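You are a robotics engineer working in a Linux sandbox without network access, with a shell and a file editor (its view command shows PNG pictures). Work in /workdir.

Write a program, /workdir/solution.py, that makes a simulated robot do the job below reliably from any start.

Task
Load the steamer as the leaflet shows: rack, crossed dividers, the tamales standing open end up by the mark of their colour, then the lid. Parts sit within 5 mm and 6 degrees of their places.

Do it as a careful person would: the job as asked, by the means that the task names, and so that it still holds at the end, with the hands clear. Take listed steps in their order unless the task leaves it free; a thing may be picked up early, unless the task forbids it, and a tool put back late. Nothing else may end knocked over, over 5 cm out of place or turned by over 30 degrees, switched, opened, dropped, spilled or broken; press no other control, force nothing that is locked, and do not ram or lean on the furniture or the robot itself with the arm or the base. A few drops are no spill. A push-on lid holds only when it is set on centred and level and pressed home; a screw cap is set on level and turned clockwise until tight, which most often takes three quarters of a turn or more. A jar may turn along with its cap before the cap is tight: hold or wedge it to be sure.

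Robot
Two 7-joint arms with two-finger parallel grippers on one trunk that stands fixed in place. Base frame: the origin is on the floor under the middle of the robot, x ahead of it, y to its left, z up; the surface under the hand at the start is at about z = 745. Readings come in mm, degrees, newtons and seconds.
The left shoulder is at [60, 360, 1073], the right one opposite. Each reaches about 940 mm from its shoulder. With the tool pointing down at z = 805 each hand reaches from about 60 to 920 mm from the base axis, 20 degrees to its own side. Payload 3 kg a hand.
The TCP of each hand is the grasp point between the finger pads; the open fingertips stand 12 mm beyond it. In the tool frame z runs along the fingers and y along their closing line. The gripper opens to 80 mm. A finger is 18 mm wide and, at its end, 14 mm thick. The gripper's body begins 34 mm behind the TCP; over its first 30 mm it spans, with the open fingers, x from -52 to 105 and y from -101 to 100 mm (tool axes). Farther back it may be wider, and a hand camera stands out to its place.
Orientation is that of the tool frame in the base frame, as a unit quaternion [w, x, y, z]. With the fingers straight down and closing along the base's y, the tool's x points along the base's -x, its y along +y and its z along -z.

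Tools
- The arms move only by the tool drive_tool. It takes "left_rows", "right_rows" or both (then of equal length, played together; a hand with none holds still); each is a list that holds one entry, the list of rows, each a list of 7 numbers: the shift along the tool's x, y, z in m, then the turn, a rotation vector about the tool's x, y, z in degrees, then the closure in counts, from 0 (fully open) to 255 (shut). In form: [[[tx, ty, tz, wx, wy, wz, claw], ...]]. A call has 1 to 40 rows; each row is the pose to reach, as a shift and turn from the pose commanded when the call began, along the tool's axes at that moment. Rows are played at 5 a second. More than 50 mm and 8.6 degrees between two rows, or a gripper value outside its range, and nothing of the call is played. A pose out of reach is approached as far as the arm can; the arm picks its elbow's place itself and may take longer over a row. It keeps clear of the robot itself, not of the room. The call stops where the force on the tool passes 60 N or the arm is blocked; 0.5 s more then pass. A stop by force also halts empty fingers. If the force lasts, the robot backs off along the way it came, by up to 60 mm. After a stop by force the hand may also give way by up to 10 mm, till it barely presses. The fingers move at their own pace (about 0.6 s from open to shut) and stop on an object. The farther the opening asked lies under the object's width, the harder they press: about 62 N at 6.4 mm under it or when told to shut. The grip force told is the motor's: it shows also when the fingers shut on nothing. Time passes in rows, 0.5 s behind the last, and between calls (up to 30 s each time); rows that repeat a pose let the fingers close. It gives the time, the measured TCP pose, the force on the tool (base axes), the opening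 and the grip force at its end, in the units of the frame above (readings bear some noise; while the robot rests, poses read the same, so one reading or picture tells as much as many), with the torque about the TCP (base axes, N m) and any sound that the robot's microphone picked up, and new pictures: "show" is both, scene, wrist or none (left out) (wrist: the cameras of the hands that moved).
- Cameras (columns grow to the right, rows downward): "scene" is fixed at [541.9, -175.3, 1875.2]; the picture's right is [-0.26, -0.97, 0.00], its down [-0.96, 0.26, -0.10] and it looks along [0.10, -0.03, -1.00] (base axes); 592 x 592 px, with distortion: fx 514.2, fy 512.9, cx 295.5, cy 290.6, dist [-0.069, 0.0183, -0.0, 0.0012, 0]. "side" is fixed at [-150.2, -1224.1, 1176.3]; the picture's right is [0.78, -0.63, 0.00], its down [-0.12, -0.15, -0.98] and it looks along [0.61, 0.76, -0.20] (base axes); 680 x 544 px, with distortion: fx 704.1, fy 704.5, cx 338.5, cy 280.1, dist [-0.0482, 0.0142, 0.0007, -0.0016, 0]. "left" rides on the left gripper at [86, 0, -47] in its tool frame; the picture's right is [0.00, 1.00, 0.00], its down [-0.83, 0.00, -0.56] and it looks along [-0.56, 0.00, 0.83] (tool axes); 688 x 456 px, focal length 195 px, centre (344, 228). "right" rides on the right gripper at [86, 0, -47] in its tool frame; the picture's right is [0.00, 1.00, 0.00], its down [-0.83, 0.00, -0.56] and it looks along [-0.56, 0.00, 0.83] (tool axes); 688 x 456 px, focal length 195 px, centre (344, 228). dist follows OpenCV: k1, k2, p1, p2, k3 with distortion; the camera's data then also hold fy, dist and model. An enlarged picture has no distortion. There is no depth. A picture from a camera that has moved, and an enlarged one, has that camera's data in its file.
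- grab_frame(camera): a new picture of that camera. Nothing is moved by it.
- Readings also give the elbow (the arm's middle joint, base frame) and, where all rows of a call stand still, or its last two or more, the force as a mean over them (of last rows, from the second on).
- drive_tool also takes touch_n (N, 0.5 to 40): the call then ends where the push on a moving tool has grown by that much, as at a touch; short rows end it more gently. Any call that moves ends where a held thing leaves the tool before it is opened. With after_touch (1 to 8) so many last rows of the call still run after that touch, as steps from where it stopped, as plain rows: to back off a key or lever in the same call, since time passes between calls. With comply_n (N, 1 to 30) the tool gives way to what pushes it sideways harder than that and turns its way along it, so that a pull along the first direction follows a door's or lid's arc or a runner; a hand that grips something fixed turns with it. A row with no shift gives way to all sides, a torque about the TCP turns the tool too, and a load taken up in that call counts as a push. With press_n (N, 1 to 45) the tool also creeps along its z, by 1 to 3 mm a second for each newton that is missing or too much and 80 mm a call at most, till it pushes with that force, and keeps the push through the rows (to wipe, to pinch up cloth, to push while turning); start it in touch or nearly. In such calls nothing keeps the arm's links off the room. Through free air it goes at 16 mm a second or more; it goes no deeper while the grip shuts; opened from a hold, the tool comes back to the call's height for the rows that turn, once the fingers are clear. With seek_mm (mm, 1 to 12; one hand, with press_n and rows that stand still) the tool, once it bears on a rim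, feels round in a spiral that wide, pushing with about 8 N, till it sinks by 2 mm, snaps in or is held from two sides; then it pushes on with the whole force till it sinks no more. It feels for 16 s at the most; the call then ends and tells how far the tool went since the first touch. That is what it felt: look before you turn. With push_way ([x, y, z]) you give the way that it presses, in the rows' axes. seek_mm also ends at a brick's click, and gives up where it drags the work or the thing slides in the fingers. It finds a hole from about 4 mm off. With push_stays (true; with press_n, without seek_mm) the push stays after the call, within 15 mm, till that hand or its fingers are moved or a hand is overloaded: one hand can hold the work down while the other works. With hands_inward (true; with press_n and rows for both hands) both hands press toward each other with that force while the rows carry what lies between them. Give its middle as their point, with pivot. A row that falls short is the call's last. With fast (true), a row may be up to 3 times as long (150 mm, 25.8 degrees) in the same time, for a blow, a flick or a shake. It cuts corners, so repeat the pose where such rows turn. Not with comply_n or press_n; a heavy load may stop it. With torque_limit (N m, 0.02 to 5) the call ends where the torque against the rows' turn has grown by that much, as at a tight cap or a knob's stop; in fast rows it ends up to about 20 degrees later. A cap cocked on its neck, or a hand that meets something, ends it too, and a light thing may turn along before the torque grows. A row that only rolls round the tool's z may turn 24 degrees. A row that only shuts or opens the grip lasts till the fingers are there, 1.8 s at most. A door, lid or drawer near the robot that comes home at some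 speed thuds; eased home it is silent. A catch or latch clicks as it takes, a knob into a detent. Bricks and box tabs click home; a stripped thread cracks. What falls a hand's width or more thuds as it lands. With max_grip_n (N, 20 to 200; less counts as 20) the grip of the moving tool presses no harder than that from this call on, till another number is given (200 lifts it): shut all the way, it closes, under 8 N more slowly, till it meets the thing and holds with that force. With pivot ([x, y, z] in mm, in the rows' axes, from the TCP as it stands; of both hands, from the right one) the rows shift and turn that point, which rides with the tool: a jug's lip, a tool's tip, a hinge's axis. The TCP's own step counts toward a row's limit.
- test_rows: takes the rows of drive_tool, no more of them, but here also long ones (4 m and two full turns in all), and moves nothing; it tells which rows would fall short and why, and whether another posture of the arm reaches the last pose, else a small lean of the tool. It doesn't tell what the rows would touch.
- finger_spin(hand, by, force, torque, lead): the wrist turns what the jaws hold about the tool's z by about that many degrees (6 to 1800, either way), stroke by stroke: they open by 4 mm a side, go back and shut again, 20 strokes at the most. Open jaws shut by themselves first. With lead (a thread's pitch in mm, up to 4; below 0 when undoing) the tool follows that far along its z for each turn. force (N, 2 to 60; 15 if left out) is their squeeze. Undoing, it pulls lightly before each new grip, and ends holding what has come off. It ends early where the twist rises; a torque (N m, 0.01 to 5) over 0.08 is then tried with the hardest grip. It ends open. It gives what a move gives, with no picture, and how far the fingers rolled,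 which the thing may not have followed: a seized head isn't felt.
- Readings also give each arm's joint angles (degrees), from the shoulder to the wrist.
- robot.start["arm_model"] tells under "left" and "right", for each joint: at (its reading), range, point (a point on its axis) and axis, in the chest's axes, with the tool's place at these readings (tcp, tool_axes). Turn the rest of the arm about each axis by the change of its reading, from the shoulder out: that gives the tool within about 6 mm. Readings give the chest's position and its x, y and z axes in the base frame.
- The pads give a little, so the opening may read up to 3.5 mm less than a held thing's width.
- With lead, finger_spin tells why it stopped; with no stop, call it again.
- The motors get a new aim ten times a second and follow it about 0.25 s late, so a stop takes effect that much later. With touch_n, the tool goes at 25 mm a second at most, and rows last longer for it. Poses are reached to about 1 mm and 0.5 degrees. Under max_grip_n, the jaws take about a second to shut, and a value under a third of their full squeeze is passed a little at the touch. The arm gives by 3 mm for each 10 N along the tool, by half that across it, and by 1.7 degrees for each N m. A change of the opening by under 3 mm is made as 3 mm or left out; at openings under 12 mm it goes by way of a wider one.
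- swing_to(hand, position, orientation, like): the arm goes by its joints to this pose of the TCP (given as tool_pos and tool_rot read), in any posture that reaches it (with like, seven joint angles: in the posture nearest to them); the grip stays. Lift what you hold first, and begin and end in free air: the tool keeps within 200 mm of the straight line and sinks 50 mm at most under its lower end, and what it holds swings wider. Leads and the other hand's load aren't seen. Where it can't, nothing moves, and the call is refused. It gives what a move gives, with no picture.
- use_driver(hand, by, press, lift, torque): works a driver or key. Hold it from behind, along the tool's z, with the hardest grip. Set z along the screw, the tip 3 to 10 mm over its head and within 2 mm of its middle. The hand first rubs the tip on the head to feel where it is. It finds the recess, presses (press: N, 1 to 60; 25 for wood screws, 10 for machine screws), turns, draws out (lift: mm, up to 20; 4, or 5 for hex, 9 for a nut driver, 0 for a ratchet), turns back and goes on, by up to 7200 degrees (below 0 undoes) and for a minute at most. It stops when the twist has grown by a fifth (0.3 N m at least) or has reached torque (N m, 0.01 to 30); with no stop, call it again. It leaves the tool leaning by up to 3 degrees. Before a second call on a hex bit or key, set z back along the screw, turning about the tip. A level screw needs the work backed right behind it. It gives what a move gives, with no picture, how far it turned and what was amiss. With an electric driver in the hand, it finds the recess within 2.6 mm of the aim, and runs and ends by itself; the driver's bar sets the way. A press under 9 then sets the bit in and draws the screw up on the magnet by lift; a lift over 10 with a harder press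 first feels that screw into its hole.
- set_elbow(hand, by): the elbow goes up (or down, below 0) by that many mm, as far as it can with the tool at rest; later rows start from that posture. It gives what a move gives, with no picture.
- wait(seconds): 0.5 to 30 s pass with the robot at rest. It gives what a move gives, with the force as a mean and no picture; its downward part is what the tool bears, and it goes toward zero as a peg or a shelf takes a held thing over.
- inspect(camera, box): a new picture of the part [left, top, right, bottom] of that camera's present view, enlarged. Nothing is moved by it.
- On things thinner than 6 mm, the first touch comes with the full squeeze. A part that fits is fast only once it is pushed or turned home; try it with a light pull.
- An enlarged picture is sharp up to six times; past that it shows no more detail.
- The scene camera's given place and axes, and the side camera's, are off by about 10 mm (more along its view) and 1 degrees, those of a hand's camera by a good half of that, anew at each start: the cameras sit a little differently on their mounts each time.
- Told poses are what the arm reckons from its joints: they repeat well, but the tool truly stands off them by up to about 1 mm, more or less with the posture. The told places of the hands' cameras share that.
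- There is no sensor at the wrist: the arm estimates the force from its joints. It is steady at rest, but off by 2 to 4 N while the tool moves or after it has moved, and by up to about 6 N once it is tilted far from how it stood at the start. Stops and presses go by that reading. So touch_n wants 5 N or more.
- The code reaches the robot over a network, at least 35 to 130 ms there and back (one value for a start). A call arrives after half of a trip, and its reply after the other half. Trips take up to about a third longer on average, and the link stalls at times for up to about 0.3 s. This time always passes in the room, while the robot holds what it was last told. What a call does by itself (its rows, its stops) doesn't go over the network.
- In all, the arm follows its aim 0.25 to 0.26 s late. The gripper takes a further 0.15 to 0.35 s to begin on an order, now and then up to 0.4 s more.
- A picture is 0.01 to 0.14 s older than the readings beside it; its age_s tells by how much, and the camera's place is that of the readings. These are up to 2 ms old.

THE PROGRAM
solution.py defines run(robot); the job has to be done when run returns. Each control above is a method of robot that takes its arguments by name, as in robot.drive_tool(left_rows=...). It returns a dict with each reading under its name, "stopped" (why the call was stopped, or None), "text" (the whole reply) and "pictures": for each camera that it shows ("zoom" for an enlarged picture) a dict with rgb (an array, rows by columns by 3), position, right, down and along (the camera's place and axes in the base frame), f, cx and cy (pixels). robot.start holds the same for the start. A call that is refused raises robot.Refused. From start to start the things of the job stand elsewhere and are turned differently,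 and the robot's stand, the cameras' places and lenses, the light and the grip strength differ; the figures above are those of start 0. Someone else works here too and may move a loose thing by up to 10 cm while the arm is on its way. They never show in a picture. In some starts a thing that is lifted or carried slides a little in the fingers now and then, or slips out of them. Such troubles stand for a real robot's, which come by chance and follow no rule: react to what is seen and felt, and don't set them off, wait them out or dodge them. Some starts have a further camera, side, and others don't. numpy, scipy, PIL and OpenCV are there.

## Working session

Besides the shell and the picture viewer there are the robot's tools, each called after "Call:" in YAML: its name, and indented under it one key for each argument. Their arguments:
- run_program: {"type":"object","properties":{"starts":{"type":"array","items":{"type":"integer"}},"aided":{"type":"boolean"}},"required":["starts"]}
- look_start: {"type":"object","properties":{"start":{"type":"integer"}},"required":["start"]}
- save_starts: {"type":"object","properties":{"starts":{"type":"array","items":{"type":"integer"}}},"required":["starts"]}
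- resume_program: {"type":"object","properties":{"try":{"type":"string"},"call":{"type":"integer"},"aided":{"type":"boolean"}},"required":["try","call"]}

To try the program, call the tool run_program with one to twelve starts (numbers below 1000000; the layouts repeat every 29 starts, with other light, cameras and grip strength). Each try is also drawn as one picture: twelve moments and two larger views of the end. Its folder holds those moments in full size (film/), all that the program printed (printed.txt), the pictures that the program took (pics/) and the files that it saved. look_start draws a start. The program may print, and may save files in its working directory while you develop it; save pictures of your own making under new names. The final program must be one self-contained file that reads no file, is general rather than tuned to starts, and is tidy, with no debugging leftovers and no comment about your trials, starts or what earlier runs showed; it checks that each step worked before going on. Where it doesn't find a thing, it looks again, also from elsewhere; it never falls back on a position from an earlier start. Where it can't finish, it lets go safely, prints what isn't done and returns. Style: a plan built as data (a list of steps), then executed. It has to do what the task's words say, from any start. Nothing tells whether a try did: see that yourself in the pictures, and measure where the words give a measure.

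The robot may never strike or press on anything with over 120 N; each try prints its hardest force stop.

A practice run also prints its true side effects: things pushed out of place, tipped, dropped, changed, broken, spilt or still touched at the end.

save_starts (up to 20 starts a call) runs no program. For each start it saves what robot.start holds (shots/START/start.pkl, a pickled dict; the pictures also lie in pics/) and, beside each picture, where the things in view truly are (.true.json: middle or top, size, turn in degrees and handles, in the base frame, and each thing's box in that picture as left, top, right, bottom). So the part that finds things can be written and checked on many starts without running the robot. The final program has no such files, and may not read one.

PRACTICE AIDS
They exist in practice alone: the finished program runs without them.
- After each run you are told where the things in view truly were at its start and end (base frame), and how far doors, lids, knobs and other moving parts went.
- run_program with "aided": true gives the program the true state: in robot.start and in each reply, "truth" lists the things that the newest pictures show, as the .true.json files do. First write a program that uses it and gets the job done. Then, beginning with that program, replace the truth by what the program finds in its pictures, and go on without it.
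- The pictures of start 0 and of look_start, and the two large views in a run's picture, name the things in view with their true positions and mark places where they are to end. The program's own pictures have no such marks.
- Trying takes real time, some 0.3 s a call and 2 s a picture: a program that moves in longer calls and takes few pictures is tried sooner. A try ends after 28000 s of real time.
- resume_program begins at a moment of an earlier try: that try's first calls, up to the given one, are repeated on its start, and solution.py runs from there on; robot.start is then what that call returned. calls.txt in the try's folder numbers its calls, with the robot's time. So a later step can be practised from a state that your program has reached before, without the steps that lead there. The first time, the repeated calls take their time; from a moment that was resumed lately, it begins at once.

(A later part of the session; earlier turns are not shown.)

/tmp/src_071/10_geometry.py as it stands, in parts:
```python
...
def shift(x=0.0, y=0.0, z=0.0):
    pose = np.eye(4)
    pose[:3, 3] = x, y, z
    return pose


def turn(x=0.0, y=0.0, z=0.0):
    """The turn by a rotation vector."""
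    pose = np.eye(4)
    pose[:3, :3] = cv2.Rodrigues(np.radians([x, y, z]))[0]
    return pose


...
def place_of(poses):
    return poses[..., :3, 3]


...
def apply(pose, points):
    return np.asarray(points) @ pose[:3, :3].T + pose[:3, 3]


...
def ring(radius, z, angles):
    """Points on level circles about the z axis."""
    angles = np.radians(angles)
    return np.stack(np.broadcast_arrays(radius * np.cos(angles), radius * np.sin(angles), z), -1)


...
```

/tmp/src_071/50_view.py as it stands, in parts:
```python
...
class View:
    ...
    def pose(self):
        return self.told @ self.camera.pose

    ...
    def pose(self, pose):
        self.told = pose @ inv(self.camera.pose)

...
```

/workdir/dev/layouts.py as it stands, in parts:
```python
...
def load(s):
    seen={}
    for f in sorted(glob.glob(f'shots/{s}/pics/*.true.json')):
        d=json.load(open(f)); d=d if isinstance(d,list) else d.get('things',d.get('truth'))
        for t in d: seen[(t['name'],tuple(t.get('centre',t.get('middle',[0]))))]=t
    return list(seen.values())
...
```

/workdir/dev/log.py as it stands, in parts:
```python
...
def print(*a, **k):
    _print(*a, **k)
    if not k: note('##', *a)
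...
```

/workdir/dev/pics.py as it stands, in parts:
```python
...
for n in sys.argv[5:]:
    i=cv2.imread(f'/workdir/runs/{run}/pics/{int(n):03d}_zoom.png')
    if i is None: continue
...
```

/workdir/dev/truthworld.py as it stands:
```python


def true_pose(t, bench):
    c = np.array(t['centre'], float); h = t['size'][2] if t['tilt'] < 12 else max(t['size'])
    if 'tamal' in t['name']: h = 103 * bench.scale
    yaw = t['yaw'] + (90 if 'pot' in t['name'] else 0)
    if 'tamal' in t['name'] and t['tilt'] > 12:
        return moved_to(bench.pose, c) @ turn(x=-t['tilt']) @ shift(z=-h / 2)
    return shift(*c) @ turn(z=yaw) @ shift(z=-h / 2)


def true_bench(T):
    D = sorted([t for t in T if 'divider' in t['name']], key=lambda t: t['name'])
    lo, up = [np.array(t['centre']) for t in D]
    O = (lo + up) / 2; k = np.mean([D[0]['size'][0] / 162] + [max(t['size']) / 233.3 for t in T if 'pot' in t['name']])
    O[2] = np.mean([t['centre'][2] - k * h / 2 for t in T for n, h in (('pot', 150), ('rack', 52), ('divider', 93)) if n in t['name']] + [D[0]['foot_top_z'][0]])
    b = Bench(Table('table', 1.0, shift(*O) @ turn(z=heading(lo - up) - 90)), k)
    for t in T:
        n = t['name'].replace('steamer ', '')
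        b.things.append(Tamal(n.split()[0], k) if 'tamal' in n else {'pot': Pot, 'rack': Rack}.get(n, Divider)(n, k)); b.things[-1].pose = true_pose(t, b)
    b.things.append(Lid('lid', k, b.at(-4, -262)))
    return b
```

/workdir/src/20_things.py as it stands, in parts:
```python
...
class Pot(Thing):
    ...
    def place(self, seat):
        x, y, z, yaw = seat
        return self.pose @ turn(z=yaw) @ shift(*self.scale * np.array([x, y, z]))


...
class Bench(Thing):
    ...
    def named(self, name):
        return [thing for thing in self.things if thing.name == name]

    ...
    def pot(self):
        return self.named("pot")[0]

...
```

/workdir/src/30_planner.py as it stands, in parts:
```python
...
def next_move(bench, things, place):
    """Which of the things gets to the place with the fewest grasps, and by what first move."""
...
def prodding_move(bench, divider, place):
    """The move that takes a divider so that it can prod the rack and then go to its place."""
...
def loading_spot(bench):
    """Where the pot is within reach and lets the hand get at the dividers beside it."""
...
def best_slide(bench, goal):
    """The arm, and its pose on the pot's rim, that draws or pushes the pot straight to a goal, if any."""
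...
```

```bash
cd /workdir; cat > dev/prod_all.py <<'E'
from lib import *
import layouts
def one(s):
    rng=np.random.default_rng(s);b=true_bench(layouts.load(s%29));t0=time.time();pot=b.pot
    by=shift(*rng.uniform(-10,10,3))
    for t in b.things+[b,b.table]: t.pose=by@t.pose
    (rack,),(d,),(u,)=b.named('rack'),b.named('lower divider'),b.named('upper divider');out=[]
    for p in(d,u): p.pose=p.pose@turn(x=rng.choice([-2,0,2]))
    spot=loading_spot(b);t1=time.time()-t0;sl=best_slide(b,spot)[0]
    pot.pose=shift(*rng.normal(0,1.5,2))@spot
    for p in(d,u): p.pose=p.pose@shift(*rng.normal(0,.6,3))@turn(x=rng.normal(0,.5))
    def f(g):
        try: return '%.0f'%g().cost
        except Setback: return 'FAIL'
    out.append(f(lambda:next_move(b,[rack],pot.place(pot.seats['rack']))[1]))
    for a in range(0,360,90):
        rack.pose=shift(*ring(7,0,a+17*s))@pot.place(pot.seats['rack'])
        out.append(f(lambda:prodding_move(b,d,pot.place(pot.seats[d.name]))))
    for p in(d,u): out.append(f(lambda:next_move(b,[p],pot.place(pot.seats[p.name]))[1]))
    return f'{s} {t1:.0f}s {sl and sl[0]} %d,%d '%tuple((apply(inv(b.pose),place_of(spot))/b.scale).round()[:2])+' '.join(out)
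if __name__=='__main__':
    from multiprocessing import Pool
    for r in Pool(2).imap(one,[int(a) for a in sys.argv[1:]] or [*range(29),30,34,43,44,47,56,59,63,72,73,85]): print(r,end=' | ',flush=True)
E
cd dev; OMP_NUM_THREADS=1 OPENBLAS_NUM_THREADS=1 timeout 570 python3 prod_all.py
```

```text
multiprocessing.pool.RemoteTraceback: 
"""
Traceback (most recent call last):
  File "/workdir/dev/prod_all.py", line 4, in one
    rng=np.random.default_rng(s);b=true_bench(layouts.load(s%29));t0=time.time();pot=b.pot
                                   ~~~~~~~~~~^^^^^^^^^^^^^^^^^^^^
  File "/workdir/dev/truthworld.py", line 14, in true_bench
    lo, up = [np.array(t['centre']) for t in D]
    ^^^^^^
ValueError: not enough values to unpack (expected 2, got 0)
"""

The above exception was the direct cause of the following exception:

Traceback (most recent call last):
  File "/workdir/dev/prod_all.py", line 23, in <module>
    for r in Pool(2).imap(one,[int(a) for a in sys.argv[1:]] or [*range(29),30,34,43,44,47,56,59,63,72,73,85]): print(r,end=' | ',flush=True)
             ~~~~~~~~~~~~^^^^^^^^^^^^^^^^^^^^^^^^^^^^^^^^^^^^^^^^^^^^^^^^^^^^^^^^^^^^^^^^^^^^^^^^^^^^^^^^^^^^^
ValueError: not enough values to unpack (expected 2, got 0)
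```

```bash
cd /workdir; OMP_NUM_THREADS=1 OPENBLAS_NUM_THREADS=1 timeout 420 python3 dev/prod_all.py 15 44 73 14 43 5 34 1 30 18 47 27 56 7 36 12 9 22 0 19 16 13 26 28 23 10
```

```text
15 36s r -135,-30 85 12 11 12 11 10 6 | 44 40s r -135,-30 83 10 12 10 12 8 4 | 73 36s r -135,-15 85 12 13 12 12 11 4 | 14 37s r -135,-30 91 10 10 10 10 8 4 | 43 39s r -135,-30 91 9 14 9 14 7 4 | 5 36s r -150,-15 89 14 12 14 12 10 4 | 34 36s r -135,-15 83 13 15 14 15 12 3 | 1 37s r -135,-15 84 11 15 11 15 9 3 | 30 38s r -135,-15 83 10 10 10 10 8 3 | 18 39s l -135,-15 72 10 12 10 13 6 7 | 47 38s l -135,15 73 13 10 11 10 6 5 | 27 37s r -135,0 90 14 11 16 11 9 4 | 56 38s r -135,-30 90 11 9 10 10 7 4 | 7 39s l -135,-15 74 8 10 8 9 5 7 | 36 42s l -135,-15 73 11 9 12 9 5 5 | 12 42s l -135,15 67 10 10 10 10 3 5 | 9 43s r -135,0 81 9 9 9 11 4 3 | 22 42s r -135,0 76 7 13 7 12 3 3 | 
```

```bash
cd /workdir; for r in runs/073_start4105 runs/072_start4095 runs/071_start4092; do echo $r; for n in $(grep wait $r/calls.txt | awk 'NR==1||$1>p+3{print $1}{p=$1}'); do sed -n "$((n-16)),$((n+1))p" $r/calls.txt | awk '{if(NR>1)printf "%s%.1f ",substr($4,1,1),$2-t; t=$2} END{print " @"$1,$2}'; done; done; ls runs/073_start4105/pics | grep png | sort -n | tr '\n' ' ' | sed 's/_zoom.png//g' | cut -c1-1200
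```

```text
runs/073_start4105
s1.3 s1.1 d1.4 d1.4 d1.4 d1.7 i0.1 d4.3 i0.1 d4.8 i0.0 d5.2 d1.2 d1.2 d1.8 w1.1 w1.0  @600 877.7
d1.4 d1.5 d1.7 i0.1 d4.1 i0.0 d4.4 i0.1 d4.9 d1.1 d1.3 d1.0 d0.9 d1.3 d1.8 w1.0 w1.1  @655 993.7
d2.0 i0.0 d4.3 i0.1 d4.5 i0.1 d4.9 d0.8 d1.1 d1.3 d1.0 d1.1 d1.3 d1.8 d32.1 w1.1 w1.1  @717 1163.0
runs/072_start4095
d1.2 d1.1 d1.0 d1.2 d1.1 d1.2 d1.2 d0.7 d0.8 d0.7 d0.8 d0.7 d0.7 d1.8 d2.2 w1.1 w1.0  @457 649.4
runs/071_start4092
000_left.png 000_right.png 000_scene.png 000_side.png 003 009 012 014 015 020 028 035 036 041 042 046 049 051 058 060 061 082 085 087 095 096 098 099 106 109 110 115 120 122 124 133 134 141 142 160 163 164 168 169 177 179 180 184 187 189 195 196 199 200 213 215 216 221 223 225 249 250 258 259 269 273 275 277 302 303 310 311 321 325 327 329 356 357 364 365 378 383 385 387 413 414 418 419 426 431 433 435 463 464 466 467 479 484 486 488 513 514 516 517 530 534 536 538 564 565 569 570 580 584 586 588 614 615 617 618 626 638 640 642 660 662 664 669 674 676 680 681 692 694 696 717 719 721 725 731 737 741 742 743 754 756 758 780 782 784 788 794 800 812 813 826 828 830 851 852 855 856 861 863 864 874 876 878 902 903 907 908 916 918 919 933 935 937 964 965 967 968 976 980 982 984 1008 1009 1014 1015 1025 1029 1031 1033 1060 1061 1068 1069 1079 1083 1085 1087 1117 1118 1124 1125 1135 1136 1140 1142 1144 1150 1151 1155 1156 1161 1163 1164 
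```

```bash
cd /workdir && ls src && wc -l src/* && cat build.sh && cat src/80_job*
```

```text
00_header.py
10_geometry.py
15_edges.py
20_things.py
30_planner.py
40_arm.py
50_view.py
60_eyes.py
80_job.py
   23 src/00_header.py
   98 src/10_geometry.py
   56 src/15_edges.py
  365 src/20_things.py
  275 src/30_planner.py
  208 src/40_arm.py
  235 src/50_view.py
  298 src/60_eyes.py
  323 src/80_job.py
 1881 total
#!/bin/bash
# build.sh stub | dev | final
cd /workdir
case $1 in
stub) cat src/[0-5]*.py dev/truthworld.py dev/stub.py src/80_job.py dev/log.py > solution.py;;
dev) cat src/*.py dev/truthworld.py dev/log.py $2 > solution.py;;
final) cat src/*.py > solution.py;;
esac
python3 -c "import ast;ast.parse(open('solution.py').read())"; wc -l solution.py
python3 dev/names.py


# ---------------------------------------------------------------------------
# The job
# ---------------------------------------------------------------------------

ATTEMPTS = 6  # at each step
RACK_PLAY = 2.2  # how far off the middle the rack's post may be for the dividers to pass it
LOOKOUTS = np.array([(-210, -90, 260), (-100, -235, 250), (-270, -270, 250)])  # over the bench, right hand


class Job:
    def __init__(self, robot):
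        self.robot = robot
        self.arms = {side: Arm(robot, side) for side in ("right", "left")}
        self.eyes = Eyes(robot, self.arms)
        self.bench = self.spot = None  # spot: the pot's pose for loading
        self.attempt = 0

    # -- Getting out of the way, and looking round

    def park(self, arm):
        """Hold the hand in front of its shoulder, its camera facing the middle of the bench."""
        if not arm.parked:
            place = SHOULDERS[arm.side] * [1, 1.05, 1] + [290, 0, 15]
            yaw = heading(place_of(self.bench.at(-135, 0)) - place)
            arm.travel(self.bench, tool_pose(place, 0.8 * yaw, -25))
            if not arm.held:
                arm.open_to(80)
            arm.parked = True

    def park_all(self, but=None):
        for arm in self.arms.values():
            if arm is not but:
                self.park(arm)

    def tour(self, arm):
        """Pictures of the bench from this arm's side, taken from other places at each attempt."""
        bench, views = self.bench, []
        self.park_all(but=arm)
        for x, y, z in LOOKOUTS + ring(30 * min(self.attempt, 1), 0, 110 * self.attempt):
            poses = np.array([tool_pose(place_of(bench.at(x - back, MIRROR[arm.side] * y, z)), 0)
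                              for back in range(0, 200, 15)])
            arm.travel(bench, poses[np.argmax(np.minimum(room_at(bench, arm.side, poses, 80), 2))])
            views += self.eyes.look(arm, bench, margin=150)
        return views

    def survey(self):
        eyes, views = self.eyes, []
        for arm in self.arms.values():
            back = max(arm.aim[0, 3] - 330, 0)
            arm.go(shift(-back, 0.12 * back * MIRROR[arm.side], max(1080 - arm.aim[2, 3], 0)) @ arm.aim)
        eyes.find_table()
        self.bench = eyes.bench
        for arm in self.arms.values():
            views += self.tour(arm)
            eyes.find_pads(arm)
            if len(views) == len(LOOKOUTS):
                eyes.place_table(views)
        self.park_all()
        eyes.find_all(views + eyes.look_down())

    def withdraw(self):
        """Park the hands, letting go of all but a thing that is still carried."""
        for arm in self.arms.values():
            if arm.held and not arm.holds():
                self.bench.let_fall(arm.held)
                arm.release()
            elif not arm.held and not arm.parked:
                arm.release()
        self.park_all()

    def look_again(self):
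        self.withdraw()
        views = [view for arm in self.arms.values() if not arm.held for view in self.tour(arm)]
        self.park_all()
        self.eyes.find_again(views + self.eyes.look_down())

    # -- Handling one thing

    def approach(self, arm, thing, pick, width):
        """Bring the open fingers round a thing, by what the hand's camera shows; give the hold."""
        hold, views, warily = inv(thing.pose) @ pick, [], self.attempt < 3
        self.park_all(but=arm)
        arm.rise(self.bench)
        arm.open_to(width + APPROACH_PLAY)
        arm.travel(self.bench, raised(pick, 60))
        for height in (22, 0):
            views += self.eyes.look(arm, thing)
            self.eyes.confirm(thing, views, warily)
            arm.go(raised(thing.pose @ hold, height), pace=12, touch_n=8)
        self.eyes.confirm(thing, views + self.eyes.look(arm, thing), warily)
        arm.settle(thing.pose @ hold, touch_n=8)
        return hold

    def slide_pot(self):
        """Draw the pot by its rim to where both hands reach into it."""
        bench, pot = self.bench, self.bench.pot
        self.spot = loading_spot(bench)
        side, pick = best_slide(bench, self.spot)
        if not side or gap(pot.pose, self.spot) < SLIDE_PLAY:
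            self.spot = pot.pose
            return
        arm = self.arms[side]
        self.approach(arm, pot, pick, 6)
        if not arm.grip(4):
            raise Setback("the fingers missed the pot's rim")
        way = shift(*(place_of(self.spot) - place_of(pot.pose))[:2])
        arm.go(way @ arm.aim, pace=8, touch_n=28)
        pot.pose = way @ pot.pose
        arm.release()
        self.look_in(arm, pot)
        if gap(pot.pose, self.spot) > 10:
            raise Setback("the pot did not follow")

    def look_in(self, arm, thing):
        """Rise from a thing that has been let go, and see where it has come to rest."""
        views = []
        for _ in range(2):
            arm.go(*way_up(arm.side, arm.aim, arm.aim[2, 3] + 35), pace=15)
            views += self.eyes.look(arm, thing)
        self.eyes.measure(thing, views + self.eyes.look_across(thing), thing.sway, thing.pose)

    def take(self, thing, move):
        arm = self.arms[move.side]
        hold = self.approach(arm, thing, move.pick, move.grasp.width)
        if not arm.close_on(thing, move.grasp.width):
            raise Setback("the fingers missed the %s" % thing.name)
        way_out = thing.way_out()
        arm.held, arm.origin, thing.in_pot = thing, thing.pose, None
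        x, _, z = place_of(inv(thing.pose @ hold) @ arm.pose)  # along y the fingers centre it
        arm.grasp = arm.first_grasp = move.grasp._replace(hold=hold @ shift(x, 0, z))
        arm.go(shift(*way_out) @ arm.aim, pace=10)
        return arm

    def bring(self, arm, pose):
        """Carry a held thing over a pose, see how it sits in the fingers, and lower it."""
        bench, thing = self.bench, arm.held
        around = [bench.pot] if bench.pot.is_under(pose) else []
        base = (around or [bench])[0]
        depth = max(bench.level(Pot.height + 8 if around else 40) - thing.lowest(pose), 12)
        pose = inv(base.pose) @ pose
        arm.travel(bench, raised(base.pose @ pose @ arm.grasp.hold, depth + 14))
        for _ in range(2):
            self.eyes.measure_held(arm, *around)
            tool = base.pose @ pose @ arm.grasp.hold
            if room_at(bench, arm.side, tool[None], arm.grasp.width + RELEASE_PLAY, [thing])[0] < 0.25:
                raise Setback("the %s has shifted in the fingers" % thing.name)
            arm.settle(raised(tool, depth))
        self.lower(arm, base.pose @ pose)

    def right_divider(self):
        """Rest a divider that has swung in the fingers on the pot's rim, and grip it as at first."""
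        bench, arm = self.bench, self.carrier()
        if arm and isinstance(arm.held, Divider) and lean_of(inv(arm.first_grasp.hold) @ arm.grasp.hold) > 5:
            chords = [(bench.pot.place(Seat(0, 55, Pot.height + 2, yaw)), 0.0, (0.0,)) for yaw in range(0, 360, 30)]
            pose = next_release(bench, arm, [chords])
            if pose is not None:
                arm.travel(bench, raised(pose @ arm.grasp.hold, 20))
                arm.try_go(pose @ arm.grasp.hold, pace=4, touch_n=6)
                arm.open_to(arm.grasp.width + RELEASE_PLAY)
                arm.grasp = arm.first_grasp
                arm.try_go(pose @ arm.grasp.hold, pace=4)
                arm.grip(arm.grasp.width)
                arm.go(raised(arm.aim, 25), pace=6)

    def set_down(self, arm, choices=()):
        """Bring a held thing to the first list of targets that it can reach, or at worst back."""
        thing = arm.held
        pose = next_release(self.bench, arm, chain(choices, [[(arm.origin, 0.0, (1.0, 3.0, 6.0))]]))
        if pose is None:
            raise Setback("the %s cannot be set down" % thing.name)
        self.bring(arm, pose)
        arm.release()
        self.bench.let_fall(thing)
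        if isinstance(thing, Tamal) and thing.in_pot is not None:
            self.check_pot(thing.name)
        else:
            self.look_in(arm, thing)

    def check_pot(self, *names):
        """See from above how the things of these names stand in the pot."""
        self.park_all()
        view = self.eyes.look_into_pot()
        for thing in self.bench.things:
            if thing.name in names and thing.in_pot is not None:
                self.eyes.measure(thing, [view])

    def lower(self, arm, pose):
        """Lower a held thing straight to a pose, feeling for the way in where it sticks."""
        thing = arm.held
        slack = 3 + self.attempt / 2 if self.bench.pot.is_under(pose) else 8
        tools = np.array([pose @ shift(x, y) @ turn(z=yaw) @ arm.grasp.hold for x, y, yaw in thing.feelers])
        for index, tool in enumerate(tools):
            if index:
                arm.settle(raised(tool, arm.aim[2, 3] - tool[2, 3]), within=0.3)
            arm.try_go(tool, thing.pace, touch_n=6)
            if arm.pose[2, 3] < tool[2, 3] + slack:
                return
            arm.go(raised(arm.aim, 8))
        raise Setback("the %s does not go down" % thing.name)

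    def carrier(self):
        return next((arm for arm in self.arms.values() if arm.held), None)

    def vacancies(self, name, seats):
        """The places of those seats in which no thing of that name was last seen."""
        places = [self.bench.pot.place(seat) for seat in seats]
        for thing in self.bench.named(name):
            leniently = thing.seated or self.attempt > 1
            rest = [place for place in places if thing.in_pot is None or not thing.is_at(place, leniently)]
            thing.seated, places = len(rest) < len(places), rest
        return places

    # -- The steps

    def load(self, name, *seats):
        """Fill seats in the pot with things of that name, taking them anew where needed."""
        bench = self.bench
        for _ in range(3 + 2 * len(seats)):
            if not self.vacancies(name, seats):
                return
            in_the_way = self.attempt and name in bench.slots
            if not self.carrier() and (in_the_way or gap(bench.pot.pose, self.spot) > 15):
                self.slide_pot()
            place = self.vacancies(name, seats)[0]
            loose = [thing for thing in bench.named(name) if not thing.seated]
            askew = [thing for thing in loose if thing.in_pot is not None]
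            arm = self.carrier() or self.take(*next_move(bench, askew or loose, place))
            self.set_down(arm, stages(bench, arm.held, place))
        raise Setback("the %s does not stay in its place" % name)

    def load_over_rack(self, name, seat):
        """Put in the first divider, once the rack's post is where the dividers leave room for it."""
        rack, = self.bench.named("rack")
        for _ in range(5):
            self.check_pot("rack")
            if norm(rack.in_pot[:2, 3]) < RACK_PLAY or not self.vacancies(name, [seat]):
                return self.load(name, seat)
            self.prod(rack, *self.bench.named(name), seat)
        raise Setback("the rack does not come to the middle")

    def prod(self, rack, divider, seat):
        """Push the rack toward the pot's middle with a divider, since no finger gets at it."""
        bench = self.bench
        if self.attempt and not self.carrier():
            self.slide_pot()
        arm = self.carrier() or self.take(divider, prodding_move(bench, divider, bench.pot.place(seat)))
        self.park(arm)
        pose = next_release(bench, arm, [prodding_targets(bench)])
        if pose is None:
            self.set_down(arm)
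            return self.slide_pot()
        self.bring(arm, pose)
        way = (place_of(bench.pot.pose) - place_of(rack.pose)) * [1, 1, 0]
        start, face = arm.aim, divider.pose[:3, 1]
        arm.settle(shift(*way + PROD_PLAY * face * np.sign(dot(face, way))) @ start, pace=2, touch_n=10)
        arm.go(start, pace=4)

    def review(self, *loads):
        """Look over things that were put in before, and set right those that have moved."""
        self.check_pot(*(name for name, *_ in loads))
        for load in loads:
            self.load(*load)

    # -- Working through the plan

    def do(self, step):
        """Try a step a few times, looking anew in between; tell whether it worked."""
        for self.attempt in range(ATTEMPTS):
            try:
                if self.attempt and step.action is not Job.survey:
                    self.look_again()
                    self.right_divider()
                step.action(self, *step.details)
                return True
            except (Setback, self.robot.Refused) as setback:
                print("%s: %s" % (step.words, setback))
        return False

    def leave_off(self):
        """Put a carried thing back where it was, and clear the hands."""
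        self.withdraw()
        arm = self.carrier()
        if arm:
            with suppress(Setback):
                self.set_down(arm)
            if arm.held:
                pick = arm.origin @ arm.first_grasp.hold
                arm.travel(self.bench, raised(pick, 65))
                arm.try_go(pick, pace=3, touch_n=6)
                arm.release()
            self.park(arm)


Step = namedtuple("Step", "words action details", defaults=[()])

QUARTERS = [(colour + " tamal", *(Seat(x, y, Pot.shelf, mark - 45) for x, y in Pot.quarter))
            for colour, mark in Pot.marks.items()]

PLAN = [
    Step("find the things", Job.survey),
    Step("slide the pot within reach", Job.slide_pot),
    Step("put in the rack", Job.load, ("rack", Pot.seats["rack"])),
    Step("put in the lower divider", Job.load_over_rack, ("lower divider", Pot.seats["lower divider"])),
    Step("cross it with the upper divider", Job.load, ("upper divider", Pot.seats["upper divider"])),
    *(Step("stand each %s by its mark" % quarter[0], Job.load, quarter) for quarter in QUARTERS),
    Step("see that all tamales stand", Job.review, QUARTERS),
    Step("put on the lid", Job.load, ("lid", Pot.seats["lid"])),
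    Step("clear the hands", Job.withdraw),
]


def run(robot):
    job = Job(robot)
    for index, step in enumerate(PLAN):
        if not job.do(step):
            print("Not done: " + "; ".join(rest.words for rest in PLAN[index:]))
            if job.bench:
                with suppress(Setback, robot.Refused):
                    job.leave_off()
            return
    print("The steamer is loaded.")
```

```bash
cd /workdir && cat src/40_arm.py && cat src/00_header.py && diff -r /tmp/src_071 src | head -200
```

```text
# ---------------------------------------------------------------------------
# The arms
# ---------------------------------------------------------------------------

TOUCH, FLANK_GRIP = 0.8, 3.0  # N between the fingers, on a tamal
TAPER_GRIPS = (4.4, 4.1, 3.7, 3.2)  # the same near its open end, lighter each time that it fails
FINGER_STEP = 3.0  # the least by which the fingers move
FINGER_REST = 1.0  # asked to open by so little, they neither move nor press on
FINGER_SLACK = 1.6  # the most by which they can be asked to open and still stay
TUCKED = -16.0  # the angle of the third joint with the elbow a little inward


class Arm:
    def __init__(self, robot, side):
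        self.robot, self.side = robot, side
        self.held = self.grasp = None          # the thing in the hand, and how it sits there
        self.origin = self.first_grasp = None  # where and how it was taken
        self.read(robot.start)
        self.aim, self.opening = self.pose, self.width  # as asked; pose and width as measured
        self.parked = False

    def read(self, reply):
        w, x, y, z = reply[self.side + "_tool_rot"]
        self.pose = shift(*reply[self.side + "_tool_pos"])
        self.pose[:3, :3] = Rotation.from_quat([x, y, z, w]).as_matrix()
        self.width = reply[self.side + "_gripper_width"]
        self.squeeze = reply[self.side + "_finger_force"]
        self.elbow = np.array(reply[self.side + "_elbow"])
        self.joints = np.array(reply[self.side + "_joint angles"])
        if self.held:
            self.held.pose = self.pose @ inv(self.grasp.hold)

    def drive(self, poses, **options):
        """Play the poses as rows; tell whether they ran to their end."""
        claw = float(np.clip(255 * (1 - self.opening / 80), 0, 255))
        rows = [[*(place_of(step) / 1000).round(7).tolist(), *turn_of(step).round(4).tolist(), claw]
                for step in inv(self.aim) @ np.array(poses)]
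        reply = self.robot.drive_tool(**{self.side + "_rows": [rows]}, **options)
        self.read(reply)
        self.aim = moved_to(poses[-1], place_of(self.pose)) if reply["stopped"] else poses[-1]
        self.parked = False
        return not reply["stopped"]

    def try_go(self, goal, pace=45.0, **options):
        """Go straight to a pose, easing in and out, by `pace` mm a row at the most."""
        way = between(self.side, self.aim, goal, np.linspace(0, 1, 21))
        angle = 20 * max(norm(turn_of(step)) for step in inv(way[:-1]) @ way[1:])
        length = gap(self.aim, goal)
        count = int(max(1.5 * length / pace, 1.5 * angle / 8.2, np.sqrt(length / 3))) + 1
        if count > 40:
            return self.try_go(way[10], pace, **options) and self.try_go(goal, pace, **options)
        shares = np.arange(1, count + 1) / count
        done = self.drive(between(self.side, self.aim, goal, shares ** 2 * (3 - 2 * shares)), **options)
        # Rows start from the robot's own aim, which is not told: let the readings correct ours.
        miss = inv(self.aim) @ self.pose
        trust = 1.0 if norm(place_of(miss)) > 5 or norm(turn_of(miss)) > 2 else 0.25
        self.aim = self.aim @ shift(*trust * place_of(miss)) @ turn(*trust * turn_of(miss))
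        return done

    def go(self, *goals, **options):
        for goal in goals:
            done = self.try_go(goal, **options)
            if done and gap(self.pose, goal) > 5:
                done = self.try_go(goal, **options)
            if self.held and not self.holds():
                raise Setback("the %s has slipped out" % self.held.name)
            if not done:
                raise Setback("the %s hand met something" % self.side)
            if gap(self.pose, goal) > 8:
                raise Setback("the %s hand fell short" % self.side)

    def settle(self, goal, within=0.5, **options):
        """Go to a pose until the tool, and what it holds, stand right over their places."""
        points = apply(inv(self.pose), self.held.hull()) if self.held else np.zeros((1, 3))
        for attempt in range(6):
            self.go(raised(goal, 0.6 * (attempt % 2)), **options)
            if norm((apply(self.pose, points) - apply(goal, points))[:, :2], axis=1).max() < within:
                return
            within += 0.05

    def open_to(self, width):
        self.opening = width
        self.drive([self.aim])

    def grip(self, width):
        """Shut on a rigid thing; tell whether it is there."""
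        self.open_to(0)
        return abs(self.width - width) < min(4, 0.6 * width)

    def pinch(self, width, force):
        """Close on a soft thing with little more than this force; tell whether it is there.

        Fingers that are held up short of the opening asked go on to crush it. So they close
        by their smallest step, which passes that opening, from ever nearer to the thing.
        """
        start = width + 3.0
        for _ in range(14):
            self.open_to(start)
            before = self.width
            for step in (1.9, 2.1, 2.3):
                if self.width > before - 0.7:
                    self.open_to(before - step)
            held_up = self.width - (before - FINGER_STEP)
            if self.squeeze > (0.6 if held_up > 0.6 else force):
                self.opening = self.width + FINGER_REST
                return True
            start -= np.clip(0.8 - held_up, 0.25, 0.55 if self.squeeze > 0.4 else 0.8)
            self.open_to(start + 4.5)
        return False

    def wedge(self, force):
        """Slide the fingers down a tapering thing until they press with this force; tell whether they do.

        Pads that stick and slip throw the fingers apart for a moment, and fingers thrown past the
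        opening asked shut hard. So that opening is kept wide, though they may then let go instead.
        """
        width, squeeze = self.width, self.squeeze
        for _ in range(13):
            if self.squeeze < 0.4 or min(squeeze + 0.6, self.squeeze) > force:
                break
            self.opening = min(width, self.width) + FINGER_SLACK
            width, squeeze = self.width, self.squeeze
            self.drive([raised(self.aim, -1.1)])
        self.drive([raised(self.aim, self.pose[2, 3] - self.aim[2, 3])] * 3)
        self.opening = self.width + FINGER_REST
        return self.squeeze > 0.7 * force

    def close_on(self, thing, width):
        """Take a thing between the fingers in the way that suits it; tell whether it is there."""
        if not isinstance(thing, Tamal):
            return self.grip(width)
        if thing.fallen:
            return self.pinch(width, FLANK_GRIP)
        top = raised(self.aim, 4)
        for force in TAPER_GRIPS:
            self.go(top)
            if not self.pinch(width - 1, TOUCH):
                return False
            if self.wedge(force):
                return True
            self.open_to(width + 7)
        return False

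    def holds(self):
        if self.squeeze < 0.6:  # a light grip may read so low by chance
            self.read(self.robot.wait(seconds=0.5))
        return self.width > 0.8 and self.squeeze > 0.45

    def release(self):
        width = max(self.width, self.grasp.width if self.held else 0)
        self.held = None
        self.open_to(min(width + RELEASE_PLAY, 80))

    def lift_elbow(self):
        """Bring the elbow back up where it has swung aside."""
        shoulder = SHOULDERS[self.side]
        wrist = posture(self.side, self.pose[None]).balls[0, 0, :3]
        line = unit(wrist - shoulder)
        out = self.elbow - shoulder - line * dot(self.elbow - shoulder, line)
        top = unit(UP - line * line[2]) * norm(out)
        if norm(top - out) > 90:
            self.read(self.robot.set_elbow(hand=self.side, by=float(top[2] - out[2])))

    def tuck_elbow(self):
        """Swing the elbow inward, by small steps so that the tool stays where it is."""
        x, y, z, w = Rotation.from_matrix(self.aim[:3, :3]).as_quat().tolist()
        for _ in range(4):
            by = min(1.25 * (self.joints[2] - TUCKED), 20)
            if by > 8 and self.joints[1] > 10:
                with suppress(self.robot.Refused):
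                    self.read(self.robot.swing_to(
                        hand=self.side, position=place_of(self.aim).tolist(), orientation=[w, x, y, z],
                        like=(self.joints + (by, 0, -by, 0, 0, 0, 0)).tolist()))

    def cross(self, bench, goal):
        """Go straight to a pose, stopping to tuck the elbow in where the arm nears furniture."""
        way = between(self.side, self.aim, goal, np.linspace(0.2, 1, 5))
        near = np.r_[elbow_room(bench, self.side, way) < 110, False]
        for pose, now, next_ in zip([*way[:-1], goal], near, near[1:]):
            if now or next_ or pose is goal:
                self.go(pose)
                self.lift_elbow()
            if now or next_:
                self.tuck_elbow()

    def travel_level(self, bench, pose):
        """The height of the tool at which it and its load pass over everything on the bench."""
        balls = hand_balls(self.width)
        lowest = np.min(apply(pose, balls[:, :3])[:, 2] - balls[:, 3])
        if self.held:
            lowest = min(lowest, apply(pose @ inv(self.pose), self.held.hull())[:, 2].min())
        return bench.level(Pot.height + 22) + pose[2, 3] - lowest

    def rise(self, bench):
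        level = self.travel_level(bench, self.aim)
        if level > self.aim[2, 3] + 3:
            self.go(*way_up(self.side, self.aim, level), pace=30)

    def travel(self, bench, goal):
        """Go up, across and straight down to a pose."""
        self.rise(bench)
        *down, over = way_up(self.side, goal, self.travel_level(bench, goal))
        for corner in way_across(bench, self.side, self.aim, over, self.width, [self.held]):
            self.cross(bench, corner)
        if gap(over, goal) > 0.5:
            self.go(*down, goal, pace=25)
"""Load the tamal steamer: rack, crossed dividers, twelve tamales and the lid.

The plan is a list of steps (PLAN). Each step looks at its thing, chooses
an arm and a grasp that keep clear of everything else, carries the thing, and
looks again to see that it sits where it should.
"""
from collections import namedtuple
from contextlib import suppress
from itertools import chain, product

import cv2
import numpy as np
from numpy.linalg import inv, norm
from scipy.optimize import least_squares
from scipy.spatial.transform import Rotation


class Setback(Exception):
    """Something did not go as planned: look again and try anew."""


def first(entry):
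    return entry[0]
diff -r /tmp/src_071/00_header.py src/00_header.py
9c9
< from itertools import chain
---
> from itertools import chain, product
diff -r /tmp/src_071/20_things.py src/20_things.py
188c188
<                 for tilt in sorted(range(-20, 35, 5), key=abs) for x in (-13, 13, -26, 26, -40, 40, -54, 54)]
---
>                 for tilt in sorted(np.r_[-20:15:5, 15:36:2.5], key=abs) for x in (-13, 13, -26, 26, -40, 40, -54, 54)]
diff -r /tmp/src_071/30_planner.py src/30_planner.py
12c12
< AMPLE_ROOM = 5.0
---
> AMPLE_ROOM, LEAST_ROOMS = 5.0, (1.0, 0.6)  # the last where there is no other way
159c159
<     for least_room in (1.0, 0.6):
---
>     for least_room in LEAST_ROOMS:
190a191,200
> def prodding_move(bench, divider, place):
>     """The move that takes a divider so that it can prod the rack and then go to its place."""
>     for least_room in LEAST_ROOMS:
>         move, = best_moves(bench, divider, [divider.pose], prodding_targets(bench),
>                            [(place, 0.0, divider.falls)], least_room=least_room)
>         if move.cost < np.inf:
>             return move
>     raise Setback("no grasp brings the divider to the rack")
> 
> 
193,194c203,204
<     pot, start = bench.pot, bench.pot.pose
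<     options = []
---
>     pot, start, options = bench.pot, bench.pot.pose, []
>     dividers = [part for name in bench.slots for part in bench.named(name) if part.in_pot is None]
199,202c209,214
<             pot.pose = moved_to(start, place_of(bench.at(x + SLIDE_PLAY, y)))
<             cost = sum(best_moves(bench, part, [part.pose], [(pot.place(pot.seats[name]), 0.0, part.falls)])[0].cost
<                        for name in bench.slots for part in bench.named(name) if part.in_pot is None)
<             options.append((cost + (-135 - x) / 3 + (y / 20) ** 2, moved_to(start, goal)))
---
>             cost = (-135 - x) / 3 + (y / 20) ** 2
>             for short, part in product((0, SLIDE_PLAY), dividers):
>                 pot.pose = moved_to(start, place_of(bench.at(x + short, y)))
>                 move, = best_moves(bench, part, [part.pose], [(pot.place(pot.seats[part.name]), 0.0, part.falls)])
>                 cost += min(move.cost, 100) / 2
>             options.append((cost, moved_to(start, goal)))
diff -r /tmp/src_071/40_arm.py src/40_arm.py
7c7,8
< TOUCH, FLANK_GRIP, TAPER_GRIP = 0.8, 3.0, 4.4  # N between the fingers, on a tamal
---
> TOUCH, FLANK_GRIP = 0.8, 3.0  # N between the fingers, on a tamal
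> TAPER_GRIPS = (4.4, 4.1, 3.7, 3.2)  # the same near its open end, lighter each time that it fails
9a11
> FINGER_SLACK = 1.6  # the most by which they can be asked to open and still stay
112,113c114,119
<         """Slide the fingers down a tapering thing until they press with this force."""
<         felt = self.squeeze
---
>         """Slide the fingers down a tapering thing until they press with this force; tell whether they do.
> 
>         Pads that stick and slip throw the fingers apart for a moment, and fingers thrown past the
>         opening asked shut hard. So that opening is kept wide, though they may then let go instead.
>         """
>         width, squeeze = self.width, self.squeeze
115,119c121,128
<             if felt < force:  # force and width leap for a moment whenever the pads slide
<                 self.drive([raised(self.aim, -1.1)])
<                 self.opening += 0.4 * (self.width + FINGER_REST - self.opening)
<                 felt += 0.65 * (self.squeeze - felt)
<         return felt > 0.6 * force
---
>             if self.squeeze < 0.4 or min(squeeze + 0.6, self.squeeze) > force:
>                 break
>             self.opening = min(width, self.width) + FINGER_SLACK
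>             width, squeeze = self.width, self.squeeze
>             self.drive([raised(self.aim, -1.1)])
>         self.drive([raised(self.aim, self.pose[2, 3] - self.aim[2, 3])] * 3)
>         self.opening = self.width + FINGER_REST
>         return self.squeeze > 0.7 * force
127,128c136,144
<         self.go(raised(self.aim, 4))
<         return self.pinch(width - 1, TOUCH) and self.wedge(TAPER_GRIP)
---
>         top = raised(self.aim, 4)
>         for force in TAPER_GRIPS:
>             self.go(top)
>             if not self.pinch(width - 1, TOUCH):
>                 return False
>             if self.wedge(force):
>                 return True
>             self.open_to(width + 7)
>         return False
diff -r /tmp/src_071/80_job.py src/80_job.py
245,251c245,248
<         bench, arm = self.bench, self.carrier()
<         if not arm:
<             onward = [(bench.pot.place(seat), 0.0, divider.falls)]
<             move, = best_moves(bench, divider, [divider.pose], prodding_targets(bench), onward)
<             if move.cost == np.inf:
<                 raise Setback("no grasp brings the divider to the rack")
<             arm = self.take(divider, move)
---
>         bench = self.bench
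>         if self.attempt and not self.carrier():
>             self.slide_pot()
>         arm = self.carrier() or self.take(divider, prodding_move(bench, divider, bench.pot.place(seat)))
```

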